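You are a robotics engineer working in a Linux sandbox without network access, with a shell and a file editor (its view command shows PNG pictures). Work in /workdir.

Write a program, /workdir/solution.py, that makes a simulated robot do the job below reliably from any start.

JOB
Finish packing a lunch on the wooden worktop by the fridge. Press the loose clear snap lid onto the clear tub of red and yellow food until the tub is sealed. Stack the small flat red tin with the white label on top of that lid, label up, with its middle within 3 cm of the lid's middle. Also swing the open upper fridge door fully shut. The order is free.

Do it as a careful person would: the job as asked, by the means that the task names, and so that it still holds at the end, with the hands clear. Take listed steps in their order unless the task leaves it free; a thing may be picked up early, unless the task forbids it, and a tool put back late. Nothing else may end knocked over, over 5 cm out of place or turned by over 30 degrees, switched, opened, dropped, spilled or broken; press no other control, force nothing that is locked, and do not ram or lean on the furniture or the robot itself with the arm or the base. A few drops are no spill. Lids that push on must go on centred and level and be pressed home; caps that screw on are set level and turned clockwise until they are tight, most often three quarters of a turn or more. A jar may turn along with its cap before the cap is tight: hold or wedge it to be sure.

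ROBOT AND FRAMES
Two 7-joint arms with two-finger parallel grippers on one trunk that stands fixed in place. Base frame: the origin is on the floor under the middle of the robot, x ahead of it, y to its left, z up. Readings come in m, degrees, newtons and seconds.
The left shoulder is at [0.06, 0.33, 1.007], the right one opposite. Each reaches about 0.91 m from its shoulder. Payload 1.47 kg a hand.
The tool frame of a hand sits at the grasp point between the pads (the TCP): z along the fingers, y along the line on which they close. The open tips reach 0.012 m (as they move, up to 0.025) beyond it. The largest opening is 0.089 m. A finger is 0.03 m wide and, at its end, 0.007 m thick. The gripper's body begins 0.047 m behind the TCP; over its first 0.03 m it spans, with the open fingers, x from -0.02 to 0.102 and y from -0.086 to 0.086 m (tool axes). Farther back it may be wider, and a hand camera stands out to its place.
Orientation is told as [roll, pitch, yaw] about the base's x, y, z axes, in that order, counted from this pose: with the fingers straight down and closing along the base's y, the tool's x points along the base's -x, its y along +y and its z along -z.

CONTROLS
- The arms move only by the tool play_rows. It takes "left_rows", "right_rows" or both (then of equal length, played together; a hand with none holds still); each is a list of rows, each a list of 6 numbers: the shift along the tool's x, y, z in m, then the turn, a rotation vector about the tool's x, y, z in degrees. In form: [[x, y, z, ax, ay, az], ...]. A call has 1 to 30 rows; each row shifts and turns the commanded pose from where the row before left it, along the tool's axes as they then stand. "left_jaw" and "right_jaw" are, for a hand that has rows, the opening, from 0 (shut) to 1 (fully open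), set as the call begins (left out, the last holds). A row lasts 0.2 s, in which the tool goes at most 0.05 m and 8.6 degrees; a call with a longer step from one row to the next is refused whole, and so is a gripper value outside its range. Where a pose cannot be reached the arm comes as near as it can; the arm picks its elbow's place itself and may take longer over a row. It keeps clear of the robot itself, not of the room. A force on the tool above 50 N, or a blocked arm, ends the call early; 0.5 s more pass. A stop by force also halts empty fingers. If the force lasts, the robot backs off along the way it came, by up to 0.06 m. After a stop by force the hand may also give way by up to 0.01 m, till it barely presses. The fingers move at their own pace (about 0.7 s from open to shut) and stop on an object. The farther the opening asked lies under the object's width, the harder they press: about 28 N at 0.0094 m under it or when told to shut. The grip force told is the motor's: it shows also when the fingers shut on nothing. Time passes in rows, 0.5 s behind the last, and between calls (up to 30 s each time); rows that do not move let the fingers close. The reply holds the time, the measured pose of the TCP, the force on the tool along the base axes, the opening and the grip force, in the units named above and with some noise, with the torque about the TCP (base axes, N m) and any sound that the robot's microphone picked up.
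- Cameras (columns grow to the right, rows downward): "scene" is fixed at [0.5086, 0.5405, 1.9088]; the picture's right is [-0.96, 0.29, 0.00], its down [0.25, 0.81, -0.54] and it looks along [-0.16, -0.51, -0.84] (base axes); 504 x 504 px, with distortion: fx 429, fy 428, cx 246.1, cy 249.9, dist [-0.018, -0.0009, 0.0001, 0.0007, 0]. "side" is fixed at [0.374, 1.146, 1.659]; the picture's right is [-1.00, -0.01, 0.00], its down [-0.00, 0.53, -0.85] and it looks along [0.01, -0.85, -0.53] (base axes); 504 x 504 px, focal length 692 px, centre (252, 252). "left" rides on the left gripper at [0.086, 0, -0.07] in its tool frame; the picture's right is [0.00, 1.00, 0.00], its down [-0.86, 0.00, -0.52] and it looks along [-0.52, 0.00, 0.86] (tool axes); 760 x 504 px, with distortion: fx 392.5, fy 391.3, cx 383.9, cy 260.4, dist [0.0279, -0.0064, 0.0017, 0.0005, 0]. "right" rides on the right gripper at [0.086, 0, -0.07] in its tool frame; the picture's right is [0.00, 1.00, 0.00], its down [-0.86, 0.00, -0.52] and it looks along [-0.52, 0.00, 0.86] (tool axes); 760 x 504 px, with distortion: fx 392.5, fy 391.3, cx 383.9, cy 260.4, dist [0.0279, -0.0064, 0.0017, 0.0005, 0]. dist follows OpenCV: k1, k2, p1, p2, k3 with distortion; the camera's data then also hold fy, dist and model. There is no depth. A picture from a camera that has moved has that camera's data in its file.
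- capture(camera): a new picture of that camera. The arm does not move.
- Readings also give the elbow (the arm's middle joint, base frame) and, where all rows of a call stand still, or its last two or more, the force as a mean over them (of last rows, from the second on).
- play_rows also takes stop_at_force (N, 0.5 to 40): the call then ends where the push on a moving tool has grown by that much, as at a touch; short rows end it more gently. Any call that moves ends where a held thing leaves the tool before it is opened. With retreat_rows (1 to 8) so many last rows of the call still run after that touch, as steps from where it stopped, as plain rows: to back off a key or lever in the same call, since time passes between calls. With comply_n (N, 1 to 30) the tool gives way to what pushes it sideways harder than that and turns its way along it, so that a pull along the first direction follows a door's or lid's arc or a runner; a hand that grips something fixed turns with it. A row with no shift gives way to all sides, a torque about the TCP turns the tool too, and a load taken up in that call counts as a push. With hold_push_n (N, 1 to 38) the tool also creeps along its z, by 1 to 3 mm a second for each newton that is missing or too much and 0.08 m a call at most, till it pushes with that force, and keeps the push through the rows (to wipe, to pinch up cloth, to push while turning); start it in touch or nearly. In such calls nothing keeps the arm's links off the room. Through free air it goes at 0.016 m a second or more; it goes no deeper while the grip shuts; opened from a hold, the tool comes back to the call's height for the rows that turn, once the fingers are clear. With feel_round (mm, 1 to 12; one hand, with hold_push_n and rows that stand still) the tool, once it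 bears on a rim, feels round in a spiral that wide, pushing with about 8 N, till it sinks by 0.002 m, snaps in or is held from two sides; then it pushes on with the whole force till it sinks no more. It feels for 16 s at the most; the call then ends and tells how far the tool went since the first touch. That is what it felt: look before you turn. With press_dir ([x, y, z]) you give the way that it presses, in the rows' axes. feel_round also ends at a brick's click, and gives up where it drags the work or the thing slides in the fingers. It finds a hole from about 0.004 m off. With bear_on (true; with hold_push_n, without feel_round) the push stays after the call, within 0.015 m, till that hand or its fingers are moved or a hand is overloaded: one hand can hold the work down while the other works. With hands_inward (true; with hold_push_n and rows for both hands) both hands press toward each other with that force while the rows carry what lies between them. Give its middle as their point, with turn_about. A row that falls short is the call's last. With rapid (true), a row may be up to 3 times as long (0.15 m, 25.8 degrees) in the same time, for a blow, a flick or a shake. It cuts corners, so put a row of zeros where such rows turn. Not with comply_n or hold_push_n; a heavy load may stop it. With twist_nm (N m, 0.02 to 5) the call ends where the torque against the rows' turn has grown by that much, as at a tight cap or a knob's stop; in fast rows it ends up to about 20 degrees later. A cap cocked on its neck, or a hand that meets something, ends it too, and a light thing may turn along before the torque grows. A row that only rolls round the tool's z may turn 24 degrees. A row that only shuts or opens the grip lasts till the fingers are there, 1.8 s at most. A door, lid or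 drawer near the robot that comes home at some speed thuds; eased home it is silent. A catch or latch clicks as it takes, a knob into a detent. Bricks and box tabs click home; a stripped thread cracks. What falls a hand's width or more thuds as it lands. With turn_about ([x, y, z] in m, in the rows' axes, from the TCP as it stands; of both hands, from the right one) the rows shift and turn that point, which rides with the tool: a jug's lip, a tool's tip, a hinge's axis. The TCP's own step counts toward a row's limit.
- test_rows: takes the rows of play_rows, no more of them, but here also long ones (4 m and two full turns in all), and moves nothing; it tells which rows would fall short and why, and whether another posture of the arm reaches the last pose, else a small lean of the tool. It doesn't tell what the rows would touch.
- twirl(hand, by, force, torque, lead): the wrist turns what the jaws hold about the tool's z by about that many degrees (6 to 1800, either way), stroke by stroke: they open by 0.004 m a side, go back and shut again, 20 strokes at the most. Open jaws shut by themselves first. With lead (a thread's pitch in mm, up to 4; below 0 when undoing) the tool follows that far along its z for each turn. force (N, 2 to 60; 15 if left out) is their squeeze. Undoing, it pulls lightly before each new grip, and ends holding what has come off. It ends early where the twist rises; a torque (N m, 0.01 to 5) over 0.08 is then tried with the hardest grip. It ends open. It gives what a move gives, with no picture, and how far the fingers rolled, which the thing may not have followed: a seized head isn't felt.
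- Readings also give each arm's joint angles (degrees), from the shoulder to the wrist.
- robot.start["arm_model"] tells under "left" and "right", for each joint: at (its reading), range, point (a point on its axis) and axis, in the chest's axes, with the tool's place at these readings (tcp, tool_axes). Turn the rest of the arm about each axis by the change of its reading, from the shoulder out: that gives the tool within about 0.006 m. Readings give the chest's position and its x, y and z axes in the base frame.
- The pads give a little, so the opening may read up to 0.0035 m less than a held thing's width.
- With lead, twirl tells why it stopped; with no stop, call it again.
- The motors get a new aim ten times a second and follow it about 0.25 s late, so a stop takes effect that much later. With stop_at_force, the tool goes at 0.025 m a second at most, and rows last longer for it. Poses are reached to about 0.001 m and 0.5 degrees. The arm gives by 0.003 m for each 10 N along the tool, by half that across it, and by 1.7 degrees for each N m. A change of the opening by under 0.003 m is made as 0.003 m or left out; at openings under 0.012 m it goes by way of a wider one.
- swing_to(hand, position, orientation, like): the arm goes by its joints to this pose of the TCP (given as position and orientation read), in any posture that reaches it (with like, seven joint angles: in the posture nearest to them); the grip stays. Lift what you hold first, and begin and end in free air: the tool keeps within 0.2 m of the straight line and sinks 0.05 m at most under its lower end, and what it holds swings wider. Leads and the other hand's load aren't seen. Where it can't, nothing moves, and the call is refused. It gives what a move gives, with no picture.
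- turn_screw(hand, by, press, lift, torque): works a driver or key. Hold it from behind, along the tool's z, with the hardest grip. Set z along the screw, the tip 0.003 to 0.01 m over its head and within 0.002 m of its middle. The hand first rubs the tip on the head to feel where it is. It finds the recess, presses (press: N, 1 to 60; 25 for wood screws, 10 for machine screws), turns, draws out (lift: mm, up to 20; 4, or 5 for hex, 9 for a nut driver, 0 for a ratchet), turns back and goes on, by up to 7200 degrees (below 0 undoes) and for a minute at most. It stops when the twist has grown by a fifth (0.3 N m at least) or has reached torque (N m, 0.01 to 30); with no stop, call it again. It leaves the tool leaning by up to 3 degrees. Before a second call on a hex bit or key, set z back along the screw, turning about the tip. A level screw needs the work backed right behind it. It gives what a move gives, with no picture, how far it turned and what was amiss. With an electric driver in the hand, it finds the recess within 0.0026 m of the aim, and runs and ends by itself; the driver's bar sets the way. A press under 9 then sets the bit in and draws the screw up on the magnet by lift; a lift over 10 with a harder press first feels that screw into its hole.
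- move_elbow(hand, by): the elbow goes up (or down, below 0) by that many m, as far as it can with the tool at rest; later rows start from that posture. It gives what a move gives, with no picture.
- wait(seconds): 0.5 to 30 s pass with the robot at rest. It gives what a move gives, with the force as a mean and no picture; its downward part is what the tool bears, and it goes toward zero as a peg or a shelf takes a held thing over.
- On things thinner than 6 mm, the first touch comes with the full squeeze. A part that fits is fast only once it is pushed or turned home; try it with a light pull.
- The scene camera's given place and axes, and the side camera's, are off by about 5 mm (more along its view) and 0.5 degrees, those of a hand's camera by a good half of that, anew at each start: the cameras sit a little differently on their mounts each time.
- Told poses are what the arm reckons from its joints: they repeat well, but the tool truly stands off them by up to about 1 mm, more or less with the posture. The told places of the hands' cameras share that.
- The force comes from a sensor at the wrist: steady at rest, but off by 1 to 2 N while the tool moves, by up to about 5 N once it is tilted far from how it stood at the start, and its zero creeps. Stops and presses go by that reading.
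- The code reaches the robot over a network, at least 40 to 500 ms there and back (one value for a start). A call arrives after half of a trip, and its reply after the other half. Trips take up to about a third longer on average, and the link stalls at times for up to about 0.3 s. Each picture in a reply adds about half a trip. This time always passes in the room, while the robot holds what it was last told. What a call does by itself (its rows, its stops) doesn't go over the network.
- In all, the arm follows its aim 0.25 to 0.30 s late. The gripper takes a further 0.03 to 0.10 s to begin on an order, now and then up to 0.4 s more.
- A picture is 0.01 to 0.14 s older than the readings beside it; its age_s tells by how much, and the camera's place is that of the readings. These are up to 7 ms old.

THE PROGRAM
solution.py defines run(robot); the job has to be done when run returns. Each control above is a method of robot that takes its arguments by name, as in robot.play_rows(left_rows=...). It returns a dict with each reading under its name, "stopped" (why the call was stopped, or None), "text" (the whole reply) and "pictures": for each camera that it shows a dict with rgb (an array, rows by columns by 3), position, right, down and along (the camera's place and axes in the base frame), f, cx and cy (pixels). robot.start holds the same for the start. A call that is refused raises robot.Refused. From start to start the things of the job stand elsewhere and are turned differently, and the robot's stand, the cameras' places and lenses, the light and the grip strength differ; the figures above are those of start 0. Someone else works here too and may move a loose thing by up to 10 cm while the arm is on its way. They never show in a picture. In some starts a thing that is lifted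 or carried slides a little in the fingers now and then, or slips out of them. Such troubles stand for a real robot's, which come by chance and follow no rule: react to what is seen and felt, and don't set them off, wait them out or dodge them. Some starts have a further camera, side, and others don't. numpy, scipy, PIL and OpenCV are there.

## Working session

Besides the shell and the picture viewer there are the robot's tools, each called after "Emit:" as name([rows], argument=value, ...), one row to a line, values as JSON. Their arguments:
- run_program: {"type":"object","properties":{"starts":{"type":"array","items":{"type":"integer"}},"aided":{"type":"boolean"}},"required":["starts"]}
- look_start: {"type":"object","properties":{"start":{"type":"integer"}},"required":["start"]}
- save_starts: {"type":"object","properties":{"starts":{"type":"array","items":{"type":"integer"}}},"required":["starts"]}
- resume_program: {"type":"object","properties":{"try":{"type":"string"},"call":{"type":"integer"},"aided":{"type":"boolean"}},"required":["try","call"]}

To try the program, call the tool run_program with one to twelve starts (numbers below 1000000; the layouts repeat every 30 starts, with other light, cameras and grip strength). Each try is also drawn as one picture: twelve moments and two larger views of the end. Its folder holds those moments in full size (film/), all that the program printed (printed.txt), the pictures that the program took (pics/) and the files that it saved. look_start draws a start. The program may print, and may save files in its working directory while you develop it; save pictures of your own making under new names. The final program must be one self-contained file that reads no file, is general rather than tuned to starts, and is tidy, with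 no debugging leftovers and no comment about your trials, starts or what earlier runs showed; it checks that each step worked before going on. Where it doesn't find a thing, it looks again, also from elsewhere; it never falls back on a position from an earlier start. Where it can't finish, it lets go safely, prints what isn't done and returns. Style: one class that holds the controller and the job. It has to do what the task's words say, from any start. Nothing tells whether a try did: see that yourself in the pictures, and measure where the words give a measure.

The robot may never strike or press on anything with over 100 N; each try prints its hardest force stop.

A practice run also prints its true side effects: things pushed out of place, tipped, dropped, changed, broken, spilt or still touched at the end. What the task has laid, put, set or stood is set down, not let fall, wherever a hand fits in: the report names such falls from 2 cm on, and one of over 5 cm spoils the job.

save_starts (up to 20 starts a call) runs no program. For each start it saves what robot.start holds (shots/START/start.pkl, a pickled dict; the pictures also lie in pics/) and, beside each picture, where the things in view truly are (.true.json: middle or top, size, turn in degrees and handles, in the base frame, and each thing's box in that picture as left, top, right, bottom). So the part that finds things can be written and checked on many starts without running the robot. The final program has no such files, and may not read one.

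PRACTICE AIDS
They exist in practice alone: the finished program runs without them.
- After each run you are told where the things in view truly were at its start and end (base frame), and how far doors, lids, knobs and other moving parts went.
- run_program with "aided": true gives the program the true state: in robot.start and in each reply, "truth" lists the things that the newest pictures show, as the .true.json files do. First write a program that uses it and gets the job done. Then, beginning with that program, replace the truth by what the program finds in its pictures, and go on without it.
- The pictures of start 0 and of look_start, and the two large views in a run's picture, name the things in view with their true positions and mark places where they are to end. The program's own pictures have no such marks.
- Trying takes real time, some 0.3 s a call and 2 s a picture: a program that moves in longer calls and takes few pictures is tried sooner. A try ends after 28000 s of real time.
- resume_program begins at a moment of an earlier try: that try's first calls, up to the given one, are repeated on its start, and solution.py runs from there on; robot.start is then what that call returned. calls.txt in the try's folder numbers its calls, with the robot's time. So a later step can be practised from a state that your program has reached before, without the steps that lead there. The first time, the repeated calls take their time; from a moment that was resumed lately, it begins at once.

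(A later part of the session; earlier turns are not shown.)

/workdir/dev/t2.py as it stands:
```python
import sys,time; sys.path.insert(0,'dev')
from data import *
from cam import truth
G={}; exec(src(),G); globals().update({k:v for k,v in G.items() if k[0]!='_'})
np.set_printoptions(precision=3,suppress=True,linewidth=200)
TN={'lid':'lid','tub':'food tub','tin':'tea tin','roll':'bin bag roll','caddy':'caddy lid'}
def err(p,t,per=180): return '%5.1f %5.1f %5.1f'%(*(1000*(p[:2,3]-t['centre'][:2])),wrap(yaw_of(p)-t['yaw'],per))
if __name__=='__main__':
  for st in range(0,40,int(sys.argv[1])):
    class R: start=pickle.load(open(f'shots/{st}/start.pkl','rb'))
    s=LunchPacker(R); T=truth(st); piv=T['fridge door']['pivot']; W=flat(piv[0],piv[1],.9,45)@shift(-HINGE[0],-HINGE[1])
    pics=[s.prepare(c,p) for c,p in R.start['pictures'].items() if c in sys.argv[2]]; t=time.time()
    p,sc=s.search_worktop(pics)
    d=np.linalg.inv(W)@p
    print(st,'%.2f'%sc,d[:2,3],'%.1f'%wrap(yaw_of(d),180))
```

```bash
cd /workdir; cat src/c_cam.py src/d_see.py
```

```text
    # ------------------------------------------------------------- cameras

    def camera_pose(self, picture, mount=None):
        """Where a picture was taken from, with the camera's mount corrected."""
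        pose = shift(*picture["position"])
        pose[:3, :3] = np.array([picture["right"], picture["down"], picture["along"]]).T
        return stepped(pose, self.mount[picture["camera"]] if mount is None else mount)

    @staticmethod
    def lens(picture):
        matrix = np.array([[picture["f"], 0, picture["cx"]],
                           [0, picture.get("fy", picture["f"]), picture["cy"]], [0, 0, 1.0]])
        return matrix, np.array(picture.get("dist", [0] * 5), float)

    def project(self, picture, points):
        """The pixels (column, row) of points; far outside for those out of view."""
        local = apply(np.linalg.inv(self.camera_pose(picture)), points)
        x, y = np.moveaxis(local[..., :2] / np.maximum(local[..., 2:], 1e-3), -1, 0)
        matrix, (k1, k2, p1, p2, k3) = self.lens(picture)
        square = np.minimum(x * x + y * y, 3.0)
        radial = 1 + square * (k1 + square * (k2 + square * k3))
        bent = np.stack([x * radial + 2 * p1 * x * y + p2 * (square + 2 * x * x),
                         y * radial + 2 * p2 * x * y + p1 * (square + 2 * y * y)], -1)
        pixels = bent * np.diag(matrix)[:2] + matrix[:2, 2]
        pixels[local[..., 2] < 0.01] = -1e4
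        return np.clip(pixels, -1e4, 1e4)

    def sample(self, picture, layer, points):
        """A layer's values where points appear; NaN where they are hidden."""
        where = np.moveaxis(self.project(picture, points), -1, 0)[::-1]
        values = map_coordinates(layer, where, order=1)
        return np.where(map_coordinates(picture["clear"], where, order=0) > 0, values, np.nan)

    def prepare(self, camera, picture):
        """Adds to a picture where the robot hides the view, and its log colours."""
        picture = dict(picture, camera=camera)
        clear = np.zeros(picture["rgb"].shape[:2], np.uint8)
        clear[3:-3, 3:-3] = 1
        inverse = np.linalg.inv(self.camera_pose(picture))
        for hand in HANDS:
            body = self.body_now(hand)
            if hand == camera:
                body = body[self.arms[hand]["link"].size:][::-1]
                body = np.r_[body, self.body_now(hand)[:np.sum(self.arms[hand]["link"] <= 4)]]
            for (column, row), depth, radius in zip(self.project(picture, body[:, :3]),
                                                    apply(inverse, body[:, :3])[:, 2], body[:, 3]):
                if depth > 0.03:
                    cv2.circle(clear, (int(column), int(row)), int(picture["f"] * radius / depth) + 3, 0, -1)
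        picture["clear"] = clear
        picture["log"] = np.log(cv2.GaussianBlur(picture["rgb"].astype(np.float32), (0, 0), 0.7) + 10)
        return picture

    def capture(self, camera):
        return self.prepare(camera, self.robot.capture(camera=camera)["pictures"][camera])

    def viewpoint(self, spot, side, distance, slant):
        """The tool pose whose camera stands on one side of a spot and looks at it.

        `slant` is the angle of the line of sight from the vertical; the spot
        appears above the picture's middle, clear of the fingers.
        """
        pose = tool_pose([0, 0, 0, *((slant - 24) * heading(side)), side])
        sight = np.r_[np.sin(np.radians(slant)) * heading(side), np.cos(np.radians(slant))]
        return shift(*(spot + distance * sight - pose[:3, :3] @ CAMERA_MOUNT)) @ pose

    # -------------------------------------------------------------- seeing

    @staticmethod
    def layer(picture, mix):
        if mix not in picture:
            picture[mix] = picture["log"] @ np.array(mix, np.float32)
        return picture[mix]

    def beside_wood(self, picture):
        """A picture's log colours, counted from those of the worktop's wood."""
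        if "wood" not in picture:
            spots = apply(self.worktop, np.mgrid[-0.19:0.19:20j, -0.3:0.3:30j, 0:0:1j].reshape(3, -1).T)
            colours = np.stack([self.sample(picture, picture["log"][..., k], spots) for k in range(3)], 1)
            colours = colours[np.isfinite(colours[:, 0])]
            picture["wood"] = np.median(colours if len(colours) > 20 else picture["log"].reshape(-1, 3), axis=0)
        return picture["log"] - picture["wood"]

    def marker(self, name, picture):
        """The pixels whose colour tells a thing from the others, and the share it has of them."""
        if name == "worktop":
            colour = picture["log"] - np.median(picture["log"], axis=(0, 1))
            return (colour @ WARM > -0.2) & (colour[..., 0] > -0.3), 0.5
        colour = self.beside_wood(picture)
        light, warm, red = colour.mean(2), colour @ WARM, -(colour @ GREEN)
        if name == "tin":
            paper = cv2.morphologyEx(light, cv2.MORPH_CLOSE, np.ones((9, 9), np.uint8))
            return (paper - light > 0.3) & (paper > -0.6) & (warm < -0.15) & (np.abs(red) < 0.3), 0.06
        return {"lid": ((warm < -0.08) & (light > -0.8) & (red > -0.4), 0.7),
                "tub": (red > 0.3, 0.2),
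                "roll": (red < -0.5, 0.7),
                "caddy": ((warm > 0.25) & (red < 0.3), 0.7)}[name]

    @staticmethod
    def grid(name, middle, reach, cell):
        """Points at an outline's level that hold it wherever it is within reach."""
        count = int((np.hypot(*OUTLINE[name][:2]) + reach) / cell) + 6
        span = np.arange(-count, count + 1) * cell
        return np.stack(np.meshgrid(span, span, [OUTLINE[name][3]]), -1)[:, :, 0] + middle

    def top_view(self, pictures, layers, grid):
        """The mean of the pictures' layers on a grid; zero where none of them shows it."""
        values = np.array([self.sample(picture, layer.astype(np.float32), grid)
                           for picture, layer in zip(pictures, layers)])
        return np.nansum(values, 0) / np.maximum(np.isfinite(values).sum(0), 1)

    @staticmethod
    def best_match(name, slopes, grid, weight):
        """Slides an outline over a map of colour slopes: its best pose and score.

        The map's third layer tells what was in view; a missing edge counts against it there.
        """
        length, width, corner, level, _ = OUTLINE[name]
        cell = grid[0, 1, 0] - grid[0, 0, 0]
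        rim = int(np.hypot(length, width) / cell) + 5
        near = np.stack(np.meshgrid(*[np.arange(-rim, rim + 1) * cell] * 2), -1)
        weight = weight[rim:-rim, rim:-rim]
        best = (None, -1.0)
        for yaw in np.arange(0, 180, np.degrees(1.5 / rim)):
            out = np.abs(near @ turn("z", yaw)[:2, :2]) - [length - corner, width - corner]
            distance = np.linalg.norm(np.maximum(out, 0), axis=-1) + np.minimum(out.max(-1), 0) - corner
            template = np.stack(np.gradient(np.tanh(-distance / cell)), -1)
            size = np.linalg.norm(template, axis=-1)
            template = np.dstack([template, -0.25 * size]) / (0.75 * size.sum())
            scores = cv2.matchTemplate(slopes.astype(np.float32), template.astype(np.float32), cv2.TM_CCORR)
            _, score, _, (column, row) = cv2.minMaxLoc(scores * weight)
            if score > best[1]:
                best = (flat(*(grid[row + rim, column + rim] - level * UP), yaw), score)
        return best

    def search(self, name, pictures, middle, reach):
        """The pose near `middle` at which a thing fits best, and how well (up to 1)."""
        cell = 0.006 if name == "worktop" else 0.003
        grid = self.grid(name, middle, reach, cell)
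        slopes, seen = 0, 0
        for picture in pictures:
            values = self.sample(picture, self.layer(picture, OUTLINE[name][4]), grid)
            slope = np.stack(np.gradient(cv2.GaussianBlur(values, (3, 3), 0)), -1)
            valid = np.isfinite(slope).all(-1, keepdims=True)
            slope = np.where(valid, slope, 0)
            size = np.linalg.norm(slope, axis=-1, keepdims=True)
            slopes = slopes + np.dstack([slope * size / (size ** 2 + 0.02 ** 2), valid])
            seen = seen + valid
        marks, shares = zip(*[self.marker(name, picture) for picture in pictures])
        across = int(OUTLINE[name][1] / cell) * 2 - 1
        weight = cv2.blur(self.top_view(pictures, marks, grid), (across, across)) / shares[0]
        return self.best_match(name, slopes / np.maximum(seen, 1), grid, np.minimum(weight, 1))

    def edges(self, name, pose, picture, reach):
        """Rays to where an outline's straight sides appear, with their normals and places on it."""
        length, width, corner, level, mix = OUTLINE[name]
        along = np.linspace(-1, 1, 25)
        points = np.concatenate([np.c_[0 * along + side * length, along * (width - corner)] for side in (-1, 1)]
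                                + [np.c_[along * (length - corner), 0 * along + side * width] for side in (-1, 1)])
        normals = np.repeat([[-1.0, 0, 0], [1, 0, 0], [0, -1, 0], [0, 1, 0]], len(along), 0)
        points = np.c_[points, np.full(len(points), level)]
        eye = apply(np.linalg.inv(pose), self.camera_pose(picture)[:3, 3]) - points
        offsets = np.arange(-reach, reach, 0.0004)
        lines = apply(pose, points[:, None] + offsets[:, None] * normals[:, None])
        fall = -np.gradient(self.sample(picture, self.layer(picture, mix), lines), axis=1)
        usable = np.isfinite(fall).all(1) & (eye[:, 2] > 0.03)
        if name in ("tub", "worktop"):  # not where the wall or the side is seen, too
            usable &= (eye * normals).sum(1) < 0.05 * eye[:, 2]
        fall = np.nan_to_num(fall)
        peak = fall.argmax(1)
        weight = np.maximum(fall - 0.5 * fall.max(1, keepdims=True), 0)
        weight *= np.abs(np.arange(len(offsets)) - peak[:, None]) <= 5
        usable &= (fall.max(1) > 0.008) & (peak > 1) & (peak < len(offsets) - 2)
        found = points + (weight @ offsets / np.maximum(weight.sum(1), 1e-9))[:, None] * normals
        rays = apply(np.linalg.inv(self.camera_pose(picture)) @ pose, found[usable])
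        return rays, normals[usable], points[usable]

    def refine(self, poses, pictures, calibrate=None):
        """Fits the outlines of several things to the pictures, and one camera's mount with them.

        Returns their poses and, for each, the share of its outline that was confirmed.
        """
        names, poses = list(poses), dict(poses)
        for reach in (0.012, 0.006, 0.0035):
            found = [(k, picture, *self.edges(name, poses[name], picture, reach))
                     for k, name in enumerate(names) for picture in pictures]

            def misfits(values):
                moves = values[6:].reshape(-1, 4)
                inverse = [np.linalg.inv(poses[name] @ flat(x, y, 0, yaw)) for name, (x, y, yaw, _) in zip(names, moves)]
                eyes = {id(picture): self.camera_pose(picture, values[:6] if picture["camera"] == calibrate else None)
                        for picture in pictures}
                gaps = []
                for k, picture, rays, normals, points in found:
                    eye = inverse[k] @ eyes[id(picture)]
                    sight = rays @ eye[:3, :3].T
                    hits = eye[:3, 3] + sight * ((points[:, 2] - eye[2, 3]) / sight[:, 2])[:, None]
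                    gaps.append(((hits - points) * normals).sum(1) - moves[k, 3])
                return gaps

            def residuals(values):
                gaps = np.concatenate(misfits(values)) / (reach / 7)
                prior = np.r_[[0.003] * 3, [0.35] * 3, [0.02, 0.02, 10, 0.0003] * len(names)]
                return np.r_[0.4 * np.sign(gaps) * np.sqrt(np.log1p(gaps ** 2)), values / prior]

            first = np.r_[self.mount.get(calibrate, np.zeros(6)), np.zeros(4 * len(names))]
            values = least_squares(residuals, first, x_scale="jac", max_nfev=15).x
            gaps = misfits(values)
            for name, (x, y, yaw, _) in zip(names, values[6:].reshape(-1, 4)):
                poses[name] = poses[name] @ flat(x, y, 0, yaw)
            if calibrate:
                self.mount[calibrate] = values[:6]
        confirmed = {name: set() for name in names}
        for (k, _, _, _, points), gap in zip(found, gaps):
            confirmed[names[k]] |= {tuple(point[:2]) for point in points[np.abs(gap) < 0.0012]}
        return poses, {name: len(points) / 100 for name, points in confirmed.items()}
```

```bash
cd /workdir; cat src/e_look.py src/f_lid.py
```

```text
    # ------------------------------------------------------------- looking

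    def look(self, spot, side, distance, slant):
        """A picture of a spot from the left hand, as a list: empty if no view near that one is reached.

        `side` is counted from the worktop's x axis.
        """
        side += yaw_of(self.worktop)
        views = [self.viewpoint(spot, side + aside, distance + back, slant + steeper)
                 for back in (0, 0.05) for steeper in (0, -12, 12) for aside in (0, 25, -25, 50, -50)]
        return [self.capture("left")] if self.travel("left", *views) else []

    def set_worktop(self, pose):
        """Keeps the worktop's pose, with its x axis away from the robot."""
        self.worktop = pose if pose[:2, 0] @ pose[:2, 3] > 0 else pose @ turn("z", 180)

    def find_worktop(self):
        pictures = [self.prepare(camera, self.state["pictures"][camera]) for camera in ("scene", "left")]
        for _ in range(3):
            pose, score = self.search("worktop", pictures, [0.5, 0.1, WORKTOP_HEIGHT], 0.4)
            if score > LEAST_SCORE["worktop"]:
                return self.set_worktop(pose)
            self.move({"left": [shift(-0.05, 0, 0.02) @ self.pose("left") @ turn("z", -35)]})
            pictures += [self.capture("scene"), self.capture("left")]
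        raise Setback("the worktop was not found")

    def survey(self, names=tuple(SIZE)):
        """Looks over the whole worktop and finds it and the things on it."""
        middle = apply(self.worktop, [-0.035, -0.01, 0])
        pictures = []
        for side, slant in ((180, 22), (270, 16), (0, 4)):
            pictures += self.look(middle, side, 0.40, slant)
        if not pictures:
            raise Setback("the worktop cannot be viewed")
        pose, score = self.search("worktop", pictures, self.worktop[:3, 3], 0.06)
        if score > LEAST_SCORE["worktop"]:
            self.set_worktop(pose)
        for name in names:
            pose, score = self.search(name, pictures, self.worktop[:3, 3], 0.36)
            self.things.pop(name, None)
            if score > LEAST_SCORE[name]:
                self.things[name] = pose
        sharp = {name: self.things[name] for name in ("lid", "tub", "tin") if name in names and name in self.things}
        poses, _ = self.refine(dict(sharp, worktop=self.worktop), pictures, "left")
        self.worktop = poses.pop("worktop")
        self.things.update(poses)

    def measure(self, *names):
        """Measures things exactly, each from close by and from two sides."""
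        for _ in range(3):
            if any(name not in self.things for name in names):
                raise Setback(f"the {' or the '.join(names)} was not found")
            pictures = []
            for name, sides in zip(names, itertools.cycle([(0, 240), (240, 0)])):
                for side in sides:
                    pictures += self.look(self.things[name][:3, 3] + OUTLINE[name][3] * UP, side, 0.22, 6)
            if all([self.still_there(name, pictures[2 * k:][:2]) for k, name in enumerate(names)]):
                poses, confirmed = self.refine({name: self.things[name] for name in names}, pictures, "left")
                self.things.update(poses)
                if min(confirmed.values()) > 0.5:
                    return
        raise Setback(f"the {' or the '.join(names)} could not be measured")

    def still_there(self, name, pictures, within=0.012):
        """Whether pictures show a thing where it was; if it is elsewhere, that is noted."""
        was = self.things[name]
        pose, score = self.search(name, pictures, was[:3, 3], 0.12)
        if score < LEAST_SCORE[name]:
            raise Setback(f"the {name} is not to be seen where it was")
        if np.linalg.norm(pose[:2, 3] - was[:2, 3]) < within and abs(wrap(yaw_of(pose) - yaw_of(was), 180)) < 8:
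            return True
        self.things[name] = pose
        return False

    # ------------------------------------------------------------ the door

    def see_door(self):
        """The angle at which the door's pale free end stands out from the dark floor, or None."""
        angles = np.arange(7, 80, 0.5)
        across = np.array([(DOOR_WIDTH - 0.04, -0.035), (DOOR_WIDTH - 0.015, -0.035),
                           (DOOR_WIDTH + 0.015, 0.012), (DOOR_WIDTH + 0.04, 0.012)])
        points = np.array([[(x, y, DOOR_BOTTOM + z) for z in np.linspace(0.02, 0.2, 10)] for x, y in across])
        points = np.array([apply(self.door_frame(angle), points) for angle in angles])
        spot = apply(self.door_frame(25), [DOOR_WIDTH, 0, DOOR_BOTTOM + 0.07])
        for picture in self.look(spot, 55, 0.75, 55):
            light = self.sample(picture, picture["log"].mean(2), points)
            contrast = np.nan_to_num(light[:, :2].min(1) - light[:, 2:].max(1))
            contrast = np.clip(contrast, -0.5, 0.8).mean(1)
            if contrast.max() > 0.2:
                return float(angles[contrast > 0.8 * contrast.max()].mean())
        return None

    def door_path(self, angles):
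        """The right hand's poses with its fingertips on the door's outer face at these angles."""
        ways = list(itertools.product((48, 58, 38), (175, 160, 190), (0, 180)))
        holds = [tool_pose([0, 0, 0, *(lean * heading(side)), side + camera]) @ shift(z=-tip_reach(0) - 0.006)
                 for lean, side, camera in ways]
        level = turn("z", yaw_of(self.worktop))
        spots = [shift(*apply(self.door_frame(angle), [0.535, DOOR_FACE, 0.24])) @ level for angle in angles]
        paths = np.array(spots)[None] @ np.array(holds)[:, None]
        postures, able = self.postures("right", paths)
        for path, body in zip(paths[able], self.body("right", postures[able], 0)[:, :, :-FINGER_SPHERES]):
            if min(self.room_gap(spheres, [block(self.door_frame(angle), spans) for spans in DOOR])
                   for spheres, angle in zip(body, angles)) > 0.005:
                return list(path)
        raise Setback("the door's outer face is out of reach")

    def shut_door(self):
        angle = self.see_door()
        if angle is None:
            raise Setback("the open door was not found")
        self.door_angle = angle
        path = self.door_path(np.r_[np.linspace(angle + 5, 5, 10), -1.5])
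        self.set_jaw("right", 0)
        if not self.travel("right", path[0]):
            raise Setback("no way leads round the door")
        self.heard = ""
        self.move({"right": path[1:-1]}, stride=0.015)
        for force in (10, 25, 40):
            self.move({"right": path[-1:]}, stride=0.004, stop_at_force=force)
            if "click" in self.heard:
                break
        tip = apply(np.linalg.inv(self.door_frame(0)) @ self.pose("right"), [0, 0, tip_reach(0)])
        home = "click" in self.heard or tip[1] < DOOR_FACE + 0.012
        self.move({"right": [path[-2], path[-3]]}, stride=0.02)
        self.door_angle = 0.0
        self.park("right")
        if not home or self.see_door() is not None:
            raise Setback("the door did not stay shut")

    def park(self, hand):
        """Takes a hand to a place before its shoulder, out of the other's way."""
        shoulder = self.arms[hand]["point"][1]
        self.travel(hand, *[tool_pose([shoulder[0] + ahead, shoulder[1] + aside * LID_SIDE[hand], 1.17, 0, 0, side])
                            for ahead, aside in ((0.3, 0), (0.3, 0.1), (0.25, -0.1)) for side in (90, 270)])

    # ------------------------------------------------------------- the lid

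    @staticmethod
    def beside_lid(hand, lean, camera):
        """A hand's pose with its fingertips on the middle of the lid's side, counted from there."""
        pose = tool_pose([0, 0, 0, *lean, camera])
        tips = apply(pose, fingertips(LID_JAWS[hand]))
        rise = 0.002 - tips[:, 2].min()
        low = tips[tips[:, 2] + rise < 0.008]
        outward = LID_SIDE[hand] * low[:, 0]
        touch = low[outward < outward.min() + 0.0005].mean(0)
        return shift(-touch[0], -touch[1], rise) @ pose

    @staticmethod
    def hook_poses(seat, half, low):
        """The lid's poses as its `low` end (1: left, -1: right) is hooked over the rim and it is laid down."""
        end = shift(low * (half - 0.0045), 0, 0.0047)
        return [seat @ shift(low * out, 0, up) @ end @ turn("y", low * tilt) @ np.linalg.inv(end)
                for tilt, out, up in HOOK]

    def rate_carry(self, start, end, half, low):
        """The best hold for taking the lid from one pose to another, and its merit.

        The poses' x axes point from the right hand to the left; `low` is the
        end to hook on first, or 0 for setting the lid down on the worktop.
        """
        lift = shift(z=WORKTOP_HEIGHT + CARRY_HEIGHT - start[2, 3])
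        over = shift(z=WORKTOP_HEIGHT + CARRY_HEIGHT - end[2, 3]) @ end
        carry = [lift @ start, start, start, lift @ start] + between(lift @ start, over, 8)
        carry += (self.hook_poses(end, half, low)[1:] if low else [end]) + [end, over]
        apart = np.zeros(len(carry))
        apart[[0, 1, -2, -1]] = 0.007
        things = self.obstacles(without=("worktop", "lid", "tub"))
        tub = self.obstacles(only="tub")
        beside_tub = np.array([np.linalg.norm(pose[:2, 3] - self.things["tub"][:2, 3]) > 0.04 for pose in carry])
        choices = {}
        for hand in HANDS:
            holds = np.array([self.beside_lid(hand, *way) for way in LID_WAYS[hand]])
            sides = np.array([pose @ shift(LID_SIDE[hand] * (half + gap)) for pose, gap in zip(carry, apart)])
            paths = sides[None] @ holds[:, None]
            postures, able = self.postures(hand, paths)
            if not able.any():
                return None, -np.inf
            body = self.body(hand, postures[able], LID_JAWS[hand])
            gap = np.min([self.room_gap(body, things), self.own_gap(hand, body) + 0.01,
                          np.where(beside_tub, self.room_gap(body, tub), 1),
                          self.room_gap(body[:, :, :-FINGER_SPHERES], self.obstacles(only="worktop"))], axis=0).min(1)
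            lean = np.array([way[0] for way in LID_WAYS[hand]])[able]
            effort = np.abs(lean) @ ([8e-4, 0] if hand == "left" else [0.5e-4, 2e-4])
            choices[hand] = holds[able], paths[able], body, gap, effort
        (*_, body_l, gap_l, effort_l), (*_, body_r, gap_r, effort_r) = choices.values()
        gap = np.minimum(self.body_gap(body_l[:, None], body_r[None]).min(2) + 0.008, np.minimum.outer(gap_l, gap_r))
        merit = np.where(gap > 0, np.minimum(gap, 0.015) - np.add.outer(effort_l, effort_r), -np.inf)
        best = dict(zip(HANDS, np.unravel_index(merit.argmax(), merit.shape)))
        plan = dict(start=start, end=end, half=half, low=low, gap=gap[best["left"], best["right"]],
                    holds={hand: choices[hand][0][best[hand]] for hand in HANDS},
                    paths={hand: choices[hand][1][best[hand]] for hand in HANDS})
        return plan, merit.max()

    def plan_carry(self, lid, end, onto_tub):
        """The best way to carry the lid between two poses, by its ends or by its sides."""
        best = None, -np.inf
        for quarter, flip, low in itertools.product(range(4), (0, 180), (1, -1) if onto_tub else (0,)):
            first, last = lid @ turn("z", 90 * quarter), end @ turn("z", 90 * quarter + flip)
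            if all(abs(wrap(yaw_of(pose) - 70)) < 100 for pose in (first, last)):
                plan, merit = self.rate_carry(first, last, SIZE["lid"][quarter % 2] / 2, low)
                merit -= 2e-5 * abs(wrap(yaw_of(last) - yaw_of(first)))
                best = max(best, (plan, merit), key=lambda pair: pair[1])
        return best

    def plan_stopover(self):
        """The best carry to a free place nearby from which the tub is well within reach, and its merit."""
        lid, seat = self.things["lid"], self.things["tub"] @ shift(z=SEAT_HEIGHT)
        boxes = self.obstacles(without=("worktop", "lid"))
        outline = np.mgrid[-0.085:0.085:7j, -0.057:0.057:5j, 0.005:0.005:1j].reshape(3, -1).T
        places = [flat(*numbers) for numbers in self.random.uniform([-0.13, -0.2, 0, 0], [0.1, 0.24, 0, 180], (1000, 4))]
        places = [self.worktop @ place for place in places
                  if (np.abs(apply(place, outline)[:, :2]) < OUTLINE["worktop"][:2]).all()]
        places = [place for place in places
                  if self.room_gap(np.c_[apply(place, outline), np.full(len(outline), 0.02)], boxes, 0) > 0]
        places.sort(key=lambda place: np.linalg.norm(place[:2, 3] - lid[:2, 3]))
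        best = None, -np.inf
        for place in places[:60]:
            plan, merit = self.plan_carry(lid, place, False)
            if merit > best[1]:
                best = max(best, (plan, min(merit, self.plan_carry(place, seat, True)[1])), key=lambda pair: pair[1])
            if best[1] > 0.007:
                break
        return best

    def lid_hands(self, plan, poses, apart=0.0):
        """Both hands' poses for the lid's poses."""
        return {hand: [pose @ shift(LID_SIDE[hand] * (plan["half"] + apart)) @ plan["holds"][hand] for pose in poses]
                for hand in HANDS}

    def squeeze(self):
        """How hard the hands press toward each other."""
        line = self.pose("left")[:3, 3] - self.pose("right")[:3, 3]
        return (self.force("left") - self.force("right")) @ line / np.linalg.norm(line) / 2

    def move_lid(self, plan, poses, squeeze=SQUEEZE, stride=0.008):
        """Takes the held lid through poses, the right hand making up what the squeeze lacks."""
        span = (np.linalg.inv(plan["at"]) @ (self.pose("left") - self.pose("right")))[0, 3]
        paths = self.lid_hands(plan, [plan["at"]])
        slack = (np.linalg.inv(plan["at"]) @ (paths["left"][0] - paths["right"][0]))[0, 3] - span
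        if abs(slack) > 0.006 or self.squeeze() < 1.5:
            raise Setback("the lid slipped out")
        paths = self.lid_hands(plan, poses)
        inward = slack + GIVE * (squeeze - self.squeeze())
        paths["right"] = [shift(*(inward * lid[:3, 0])) @ pose for lid, pose in zip(poses, paths["right"])]
        self.move(paths, stride=stride, rest=2)
        plan["at"] = poses[-1]

    def take_lid(self, plan):
        """Brings the fingertips down on both sides of the lid and squeezes it between them."""
        self.park("right")
        for hand in HANDS:
            self.set_jaw(hand, LID_JAWS[hand])
            if not self.travel(hand, plan["paths"][hand][0]):
                raise Setback(f"the {hand} hand cannot get to the lid")
        pictures = [self.capture(camera) for camera in HANDS + ("scene",)]
        if not self.still_there("lid", pictures):
            raise Setback("the lid has been moved")
        start = plan["start"]
        self.move(self.lid_hands(plan, [start @ shift(z=0.02)], 0.007), stride=0.02)
        if self.move(self.lid_hands(plan, [start], 0.007), stride=0.005, stop_at_force=5):
            raise Setback("the fingers met something beside the lid")
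        self.move(self.lid_hands(plan, [start], 0.002), stride=0.003)
        still = [[0.0] * 6] * 10
        self.call("play_rows", left_rows=still, right_rows=still, hands_inward=True, hold_push_n=SQUEEZE)
        self.call("wait", seconds=0.5)
        if self.squeeze() < SQUEEZE / 2:
            raise Setback("the lid was not caught between the hands")
        # The fork's fingers tell where the lid now lies along the line of the squeeze.
        fork = np.linalg.inv(start) @ self.pose("left")
        start = start @ shift(fork[0, 3] - plan["holds"]["left"][0, 3] - plan["half"])
        plan["holds"] = {hand: np.linalg.inv(start @ shift(LID_SIDE[hand] * plan["half"])) @ self.pose(hand)
                         for hand in HANDS}
        plan["start"] = plan["at"] = start

    def carry_lid(self, plan):
        self.take_lid(plan)
        start, end, half, low = (plan[key] for key in ("start", "end", "half", "low"))
        lifted, over = (shift(z=WORKTOP_HEIGHT + CARRY_HEIGHT - pose[2, 3]) @ pose for pose in (start, end))
        hook = self.hook_poses(end, half, low) if low else [end @ shift(z=0.012), end]
        held = dict(hands_inward=True, hold_push_n=SQUEEZE)
        self.move(self.lid_hands(plan, [lifted]), stride=0.012, **held)
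        self.move(self.lid_hands(plan, between(lifted, over, 10)), stride=0.015, **held)
        pictures = [self.capture(camera) for camera in HANDS + ("scene",)]
        if self.squeeze() < SQUEEZE / 3:
            raise Setback("the lid slipped out")
        self.move(self.lid_hands(plan, hook[:1]), stride=0.006, **held)
        for pose, following in zip(hook, hook[1:]):
            self.move(self.lid_hands(plan, [stepped(pose, step_between(pose, following) * k / 6) for k in range(1, 7)]))
        self.release_lid(plan, hook[-1])
        self.things["lid"] = hook[-1]

    def release_lid(self, plan, pose):
        """Takes any weight off the lid, parts the hands and raises them."""
        for _ in range(4):
            if max(self.force(hand)[2] for hand in HANDS) < 3:
                break
            self.move({hand: [shift(z=0.0015) @ self.pose(hand)] for hand in HANDS}, rest=2)
        outward = {hand: LID_SIDE[hand] * 0.009 * np.r_[heading(yaw_of(pose)), 0] for hand in HANDS}
        self.move({hand: [shift(*outward[hand]) @ self.pose(hand)] for hand in HANDS}, stride=0.003)
        self.move({hand: [shift(z=0.05) @ self.pose(hand)] for hand in HANDS}, stride=0.015)
        self.park("right")

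    def touch(self, hand, pose, depth, force=3):
        """Lowers a hand from a pose until it touches; returns the pose of the touch, or None."""
        self.move({hand: [pose]}, stride=0.02)
        if self.move({hand: [shift(z=-depth) @ pose]}, stride=0.002, stop_at_force=force):
            return self.pose(hand)
        return None

    def press_lid(self):
        lid = self.things["lid"]
        self.set_jaw("left", 0)
        top = lid[:3, 3] + UP * (SIZE["lid"][2] + tip_reach(0))
        if not self.travel("left", *[tool_pose([*(top + 0.04 * UP), 0, 0, yaw_of(lid) + side]) for side in (0, 180, 90, 270)]):
            raise Setback("the lid's middle is out of reach")
        above = self.pose("left")
        touch = self.touch("left", shift(z=-0.03) @ above, 0.02)
        if touch is None or touch[2, 3] > top[2] + 0.001:
            self.move({"left": [above]})
            raise Setback("the lid does not sit on the tub's rim")
        self.heard = ""
        for _ in range(12):
            self.move({"left": [shift(z=-0.0015) @ self.pose("left")]}, rest=2)
            if "snap" in self.heard or self.force("left")[2] > 45:
                break
        self.move({"left": [shift(z=0.05) @ self.pose("left")]}, stride=0.01)
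        if "snap" not in self.heard:
            raise Setback("the lid did not snap on")

    def seal_tub(self):
        for _ in range(3):
            self.measure("lid", "tub")
            plan, merit = self.plan_carry(self.things["lid"], self.things["tub"] @ shift(z=SEAT_HEIGHT), True)
            if merit < 0:
                plan, merit = max((plan, merit), self.plan_stopover(), key=lambda pair: pair[1])
            if merit == -np.inf:
                break
            self.carry_lid(plan)
            if plan["low"]:
                return self.press_lid()
        raise Setback("no way was found to carry the lid to the tub")
```

```bash
cd /workdir; cat dev/spy.py; cat dev/w4.py; cat dev/t10.py; cat dev/t13.py; ls dev runs; cat dev/data.py
```

```text
import pickle,time,traceback
class Spy:
    def __init__(s,robot): s.r=robot; s.start=robot.start; s.Refused=robot.Refused; s.log=[]; s.T={t['name']:t for t in robot.start.get('truth') or []}; s.f=open('log.txt','w'); s.n=0; s.p=None
    def note(s,*a): print(*a,file=s.f,flush=True)
    def __getattr__(s,k):
        def f(**a):
            import sys
            who='>'.join(x.name for x in traceback.extract_stack()[:-1] if x.name not in ('call','run','f','<module>','<listcomp>','wrapped') and x.filename==traceback.extract_stack()[-1].filename)
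            s.n+=1
            try: o=getattr(s.r,k)(**a)
            except s.Refused as e: s.note(s.n,who,k,'REFUSED',e); raise
            for t in o.get('truth') or []: s.T[t['name']]=t
            if k=='capture':
                c=a['camera']; p=dict(o['pictures'][c]); p['rgb']=cv2.imencode('.png',p['rgb'])[1]
                p.update(camera=c,tag=who,n=s.n,joints={h:s.p.joints(h) for h in HANDS},opening={h:s.p.state[h+'_opening'] for h in HANDS},tool={h:s.p.pose(h) for h in HANDS},truth=dict(s.T),things=dict(s.p.things),worktop=s.p.worktop,mount=dict(s.p.mount)); s.log.append(p)
                s.note(s.n,who,c,*['%s %s %s t%s %s'%(n,t['centre'],t.get('yaw'),t.get('tilt'),t.get('foot_top_z')) for n,t in s.T.items() if n in ('lid','food tub','tea tin')])
            else:
                hs=[h for h in HANDS if h+'_rows' in a or a.get('hand')==h or k=='wait']
                s.note(s.n,'t%.0f'%o['t'],who,k,{x:y for x,y in a.items() if x in('stop_at_force','hold_push_n')} or '',*['%s %s F%s o%.4f'%(h[0],o[h+'_position'],o[h+'_contact_force'],o[h+'_opening']) for h in hs],o['stopped'] or '',o.get('heard') or '', ('dq %.0f'%np.abs(np.array(o[a['hand']+'_joint angles'])-a['like']).max()) if k=='swing_to' else '')
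            return o
        return f
def spy(robot):
    np.set_printoptions(precision=4,suppress=True,linewidth=200)
    r=Spy(robot); s=LunchPacker(r); r.p=s
    def wrapf(name,show):
        old=getattr(s,name)
        def wrapped(*a,**k):
            v=old(*a,**k); r.note('   #',name,show(a,v)); return v
        setattr(s,name,wrapped)
    wrapf('search',lambda a,v:'%s %s %.1f score %.2f'%(a[0],v[0][:3,3],yaw_of(v[0]),v[1]))
    wrapf('refine',lambda a,v:' '.join('%s %s %.1f c%.2f'%(n,p[:3,3],yaw_of(p),v[1][n]) for n,p in v[0].items()))
    wrapf('see_door',lambda a,v:v)
    old=s.carry_lid
    def wrapped(p): r.note('   # plan half',p['half'],'psi %.0f>%.0f'%(yaw_of(p['start']),yaw_of(p['end'])),p['end'][:3,3],'low',p['low'],'gap %.3f'%p['gap'],*[tool_numbers(p['holds'][h])[3:].round() for h in HANDS]); return old(p)
    s.carry_lid=wrapped
    return r,s
TN={'lid':'lid','tub':'food tub','tin':'tea tin','roll':'bin bag roll','caddy':'caddy lid'}
def from_truth(r,s):
    s.capture('scene'); T=r.T; piv=T['fridge door']['pivot']
    s.worktop=flat(piv[0],piv[1],.9,45)@shift(-HINGE[0],-HINGE[1]); s.door_angle=T['fridge door']['now']
    s.things={n:flat(*T[TN[n]]['centre'][:2],T[TN[n]]['foot_top_z'][0] if n=='lid' else .9,T[TN[n]]['yaw']) for n in TN if TN[n] in T}
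def run(robot):
    r,s=spy(robot); from_truth(r,s); s.still_there=lambda *a,**k:True; s.park=lambda h:None; cap=s.capture; s.door_angle=None
    for way,per,stride in [(((-32,0),270),1,.008),(((-19,0),270),2,.008),(((-19,0),270),5,.015)]:
        from_truth(r,s); s.door_angle=None; lid=s.things['lid']; a=lid@turn('z',90); a=a if abs(wrap(yaw_of(a)-135))<90 else a@turn('z',180)
        LID_WAYS['right']=[way]; LID_WAYS['left']=[((0,0),0)]
        home=flat(.345,.315,.9,135)
        plan,m=s.rate_carry(a,home,.062,0)
        if plan is None or m<-1: print(way,'no plan',m); continue
        s.capture=lambda c:None
        s.take_lid(plan); s.capture=cap; st=plan['start']; out=[]
        def chk(F):
            cap('scene'); t=r.T['lid']; I=np.linalg.inv(F)
            print('   ',' '.join(out),'lid',(apply(I,t['centre'])*1e3).round(0),'y%.0f t%s'%(wrap(t['yaw']-yaw_of(F)-90,180),t['tilt']),*['%s %s'%(h[0],(I[:3,:3]@(s.pose(h)[:3,3]-s.lid_hands(plan,[F])[h][0][:3,3])*1e3).round(1)) for h in HANDS]); out.clear()
        def go(P):
            for k in range(0,len(P),per): s.move_lid(plan,P[k:k+per],stride=stride); out.append('%.0f'%s.squeeze())
            chk(P[-1])
        print(way,per,stride); up=shift(z=.085)@st; go([shift(z=.04)@st,up])
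        way_=between(up,flat(.53,.132,.985,48),10); go(way_)
        go(between(way_[-1],home@shift(z=.085),10))
        s.move_lid(plan,[home]); s.release_lid(plan,home)
from t2 import *
def setup(st):
    class R: start=pickle.load(open(f'shots/{st}/start.pkl','rb'))
    s=LunchPacker(R); T=truth(st); piv=T['fridge door']['pivot']; s.worktop=flat(piv[0],piv[1],.9,45)@shift(-HINGE[0],-HINGE[1]); s.door_angle=0
    s.things={n:flat(*T[TN[n]]['centre'][:2],.9,T[TN[n]]['yaw']) for n in TN if TN[n] in T}
    return s,T
if __name__=='__main__':
  for st in range(30):
    s,T=setup(st); t=time.time()
    p,m=s.plan_carry(s.things['lid'],s.things['tub']@shift(z=SEAT_HEIGHT),True)
    print(st,'tub',apply(np.linalg.inv(s.worktop),s.things['tub'][:3,3])[:2],'%.0f'%(yaw_of(s.things['tub'])%180),end=' ')
    if p is None: print('none'); continue
    print('merit %.4f gap %.3f half %.2f psi %.0f>%.0f low %d'%(m,p['gap'],p['half'],yaw_of(p['start']),yaw_of(p['end']),p['low']),*[tool_numbers(p['holds'][h])[3:].round() for h in HANDS],'%.1fs'%(time.time()-t))
from t10 import *
class Ref(Exception): pass
for st in range(30):
    s,T=setup(st); s.door_angle=35; s.robot.Refused=Ref; t=time.time(); n=[0]
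    for h in HANDS: s.state[h+'_opening']=0
    def swing(h,q): s.state[h+'_joint angles']=q; n[0]+=1
    s.swing=swing; s.capture=lambda c:1
    out=[]
    for side,sl in ((180,22),(270,16),(0,4)): out.append(len(s.look(apply(s.worktop,[-.035,-.01,0]),side,.4,sl)))
    out.append(len(s.look(apply(s.door_frame(25),[DOOR_WIDTH,0,-.15]),55,.75,55))); out.append(n[0])
    try:
        path=s.door_path(np.r_[np.linspace(40,5,10),-1.5]); out+=[s.travel('right',path[0]),n[0],tool_numbers(path[0]).round(2)]
        s.door_angle=0; s.state['right_joint angles']=s.postures('right',np.array([path[-3:]]))[0][0,0]; s.park('right'); out.append(n[0])
    except Setback as e: out.append(e)
    p,m=s.plan_carry(s.things['lid'],s.things['tub']@shift(z=SEAT_HEIGHT),True)
    if m<0: p,m=s.plan_stopover(); out.append('stop %.4f %s %.0f>%.0f'%(m,p['end'][:2,3],yaw_of(p['start']),yaw_of(p['end'])))
    for h in HANDS: s.state[h+'_opening']=LID_JAWS[h]; out+=[s.travel(h,p['paths'][h][0]),n[0]]
    print(st,*out,'%.1fs'%(time.time()-t))
dev:
body.py
cam.py
chk.py
data.py
e1.py
e2.py
e3.py
e4.py
e5.py
e6.py
e7.py
e8.py
e9.py
kin.py
lib.py
mont.py
ov.py
runs
shots
spy.py
summ.py
t1.py
t10.py
t11.py
t12.py
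t13.py
t14.py
t2.py
t2b.py
t3.py
t4.py
t5.py
t6.py
t7.py
t8.py
t9.py
v
w1.py
w2.py
w3.py
w4.py

runs:
003_start0
004_start0
005_start0
006_start0
007_start0
008_start0
009_start0
010_start0
011_start0
012_start0
013_start0
014_start0
015_start0
016_start0
017_start0
017_start1
017_start12
017_start17
017_start21
017_start25
017_start28
017_start3
017_start4
017_start6
017_start8
017_start9
018_start20
019_start0
019_start13
020_start13
021_start13
022_start13
import pickle,glob,numpy as np,cv2,sys
sys.path.insert(0,'/workdir/dev')
from mont import mont
def loadall(pat='runs/017_start*'):
    D={}
    for f in glob.glob(pat+'/data.pkl'): D[int(f.split('start')[1].split('/')[0])]=pickle.load(open(f,'rb'))
    return dict(sorted(D.items()))
def src(*parts):
    return ''.join(open(f).read() for f in sorted(glob.glob('/workdir/src/*.py')))
def packer(G,d):
    class R: start=d['start']
    s=G['LunchPacker'](R); T=d['truth']; piv=T['fridge door']['pivot']
    s.worktop=G['flat'](piv[0],piv[1],.9,45)@G['shift'](-G['HINGE'][0],-G['HINGE'][1]); pics=[]
    for p in d['log']:
        for h in ('left','right'): s.state[h+'_joint angles']=p['joints'][h]; s.state[h+'_opening']=p['opening'][h]
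        pics.append(s.prepare(p['camera'],p))
    return s,pics
```

```bash
cd /workdir; cat dev/w3.py; ls runs/019_start0 runs/019_start0/pics; cat shots/0/pics/000_scene.true.json | head -80
```

```text
import pickle,time,traceback
class Spy:
    def __init__(s,robot): s.r=robot; s.start=robot.start; s.Refused=robot.Refused; s.log=[]; s.T={t['name']:t for t in robot.start.get('truth') or []}; s.f=open('log.txt','w'); s.n=0; s.p=None
    def note(s,*a): print(*a,file=s.f,flush=True)
    def __getattr__(s,k):
        def f(**a):
            import sys
            who='>'.join(x.name for x in traceback.extract_stack()[:-1] if x.name not in ('call','run','f','<module>','<listcomp>','wrapped') and x.filename==traceback.extract_stack()[-1].filename)
            s.n+=1
            try: o=getattr(s.r,k)(**a)
            except s.Refused as e: s.note(s.n,who,k,'REFUSED',e); raise
            for t in o.get('truth') or []: s.T[t['name']]=t
            if k=='capture':
                c=a['camera']; p=dict(o['pictures'][c]); p['rgb']=cv2.imencode('.png',p['rgb'])[1]
                p.update(camera=c,tag=who,n=s.n,joints={h:s.p.joints(h) for h in HANDS},opening={h:s.p.state[h+'_opening'] for h in HANDS},tool={h:s.p.pose(h) for h in HANDS},truth=dict(s.T),things=dict(s.p.things),worktop=s.p.worktop,mount=dict(s.p.mount)); s.log.append(p)
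                s.note(s.n,who,c,*['%s %s %s t%s %s'%(n,t['centre'],t.get('yaw'),t.get('tilt'),t.get('foot_top_z')) for n,t in s.T.items() if n in ('lid','food tub','tea tin')])
            else:
                hs=[h for h in HANDS if h+'_rows' in a or a.get('hand')==h or k=='wait']
                s.note(s.n,'t%.0f'%o['t'],who,k,{x:y for x,y in a.items() if x in('stop_at_force','hold_push_n')} or '',*['%s %s F%s o%.4f'%(h[0],o[h+'_position'],o[h+'_contact_force'],o[h+'_opening']) for h in hs],o['stopped'] or '',o.get('heard') or '', ('dq %.0f'%np.abs(np.array(o[a['hand']+'_joint angles'])-a['like']).max()) if k=='swing_to' else '')
            return o
        return f
def spy(robot):
    np.set_printoptions(precision=4,suppress=True,linewidth=200)
    r=Spy(robot); s=LunchPacker(r); r.p=s
    def wrapf(name,show):
        old=getattr(s,name)
        def wrapped(*a,**k):
            v=old(*a,**k); r.note('   #',name,show(a,v)); return v
        setattr(s,name,wrapped)
    wrapf('search',lambda a,v:'%s %s %.1f score %.2f'%(a[0],v[0][:3,3],yaw_of(v[0]),v[1]))
    wrapf('refine',lambda a,v:' '.join('%s %s %.1f c%.2f'%(n,p[:3,3],yaw_of(p),v[1][n]) for n,p in v[0].items()))
    wrapf('see_door',lambda a,v:v)
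    old=s.carry_lid
    def wrapped(p): r.note('   # plan half',p['half'],'psi %.0f>%.0f'%(yaw_of(p['start']),yaw_of(p['end'])),p['end'][:3,3],'low',p['low'],'gap %.3f'%p['gap'],*[tool_numbers(p['holds'][h])[3:].round() for h in HANDS]); return old(p)
    s.carry_lid=wrapped
    return r,s
def run(robot):
    r,s=spy(robot)
    try:
        s.find_worktop(); s.set_jaw('left',0); s.survey(); s.shut_door(); s.seal_tub()
    except Setback as e: print('SETBACK',e); r.note('SETBACK',e)
    finally:
        try:
            s.set_jaw('left',0)
            for side in (0,240): s.look(s.things['lid'][:3,3],side,.22,6)
            s.capture('scene')
        except Exception as e: print(e)
        pickle.dump(dict(start=dict(robot.start),log=r.log,truth=r.T),open('data.pkl','wb'))
runs/019_start0:
calls.txt
data.pkl
film
film.png
log.txt
pics
printed.txt
solution.py

runs/019_start0/pics:
000_left.json
000_left.png
000_right.json
000_right.png
000_scene.json
000_scene.png
000_side.json
000_side.png
004_left.json
004_left.png
006_left.json
006_left.png
010_left.json
010_left.png
013_left.json
013_left.png
028_left.json
028_left.png
031_left.json
031_left.png
035_left.json
035_left.png
037_left.json
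037_left.png
041_left.json
041_left.png
050_left.json
050_left.png
051_right.json
051_right.png
052_scene.json
052_scene.png
062_left.json
062_left.png
064_right.json
064_right.png
065_scene.json
065_scene.png
099_left.json
099_left.png
103_left.json
103_left.png
104_scene.json
104_scene.png
{"time_s": 0.0, "things": [{"name": "fridge door", "centre": [0.669, -0.622, 1.262], "handles": [[0.405, -0.658, 0.924]], "moves": "turns", "axis": [0.0, 0.0, 1.0], "pivot": [0.952, -0.683, 1.265], "now": 35.0, "shut_open": [0.0, 112.0], "box": [71, -10, 197, 200]}, {"name": "food tub", "centre": [0.486, 0.165, 0.927], "size": [0.171, 0.118, 0.053], "yaw": -132.0, "tilt": 0, "foot_top_z": [0.9, 0.953], "box": [175, 304, 245, 382]}, {"name": "tea tin", "centre": [0.55, 0.073, 0.913], "size": [0.066, 0.046, 0.026], "yaw": 70.0, "tilt": 0, "foot_top_z": [0.9, 0.926], "box": [166, 305, 189, 334]}, {"name": "lid", "centre": [0.332, 0.332, 0.905], "size": [0.183, 0.126, 0.01], "yaw": 45.0, "tilt": 0, "foot_top_z": [0.9, 0.909], "box": [258, 353, 332, 442]}, {"name": "caddy lid", "centre": [0.732, 0.152, 0.968], "size": [0.128, 0.128, 0.012], "yaw": 45.0, "tilt": 0, "foot_top_z": [0.962, 0.974], "box": [64, 328, 139, 399]}, {"name": "bin bag roll", "centre": [0.605, 0.293, 0.922], "size": [0.16, 0.05, 0.045], "yaw": 135.0, "tilt": 0, "foot_top_z": [0.9, 0.945], "box": [138, 385, 211, 443]}]}
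```

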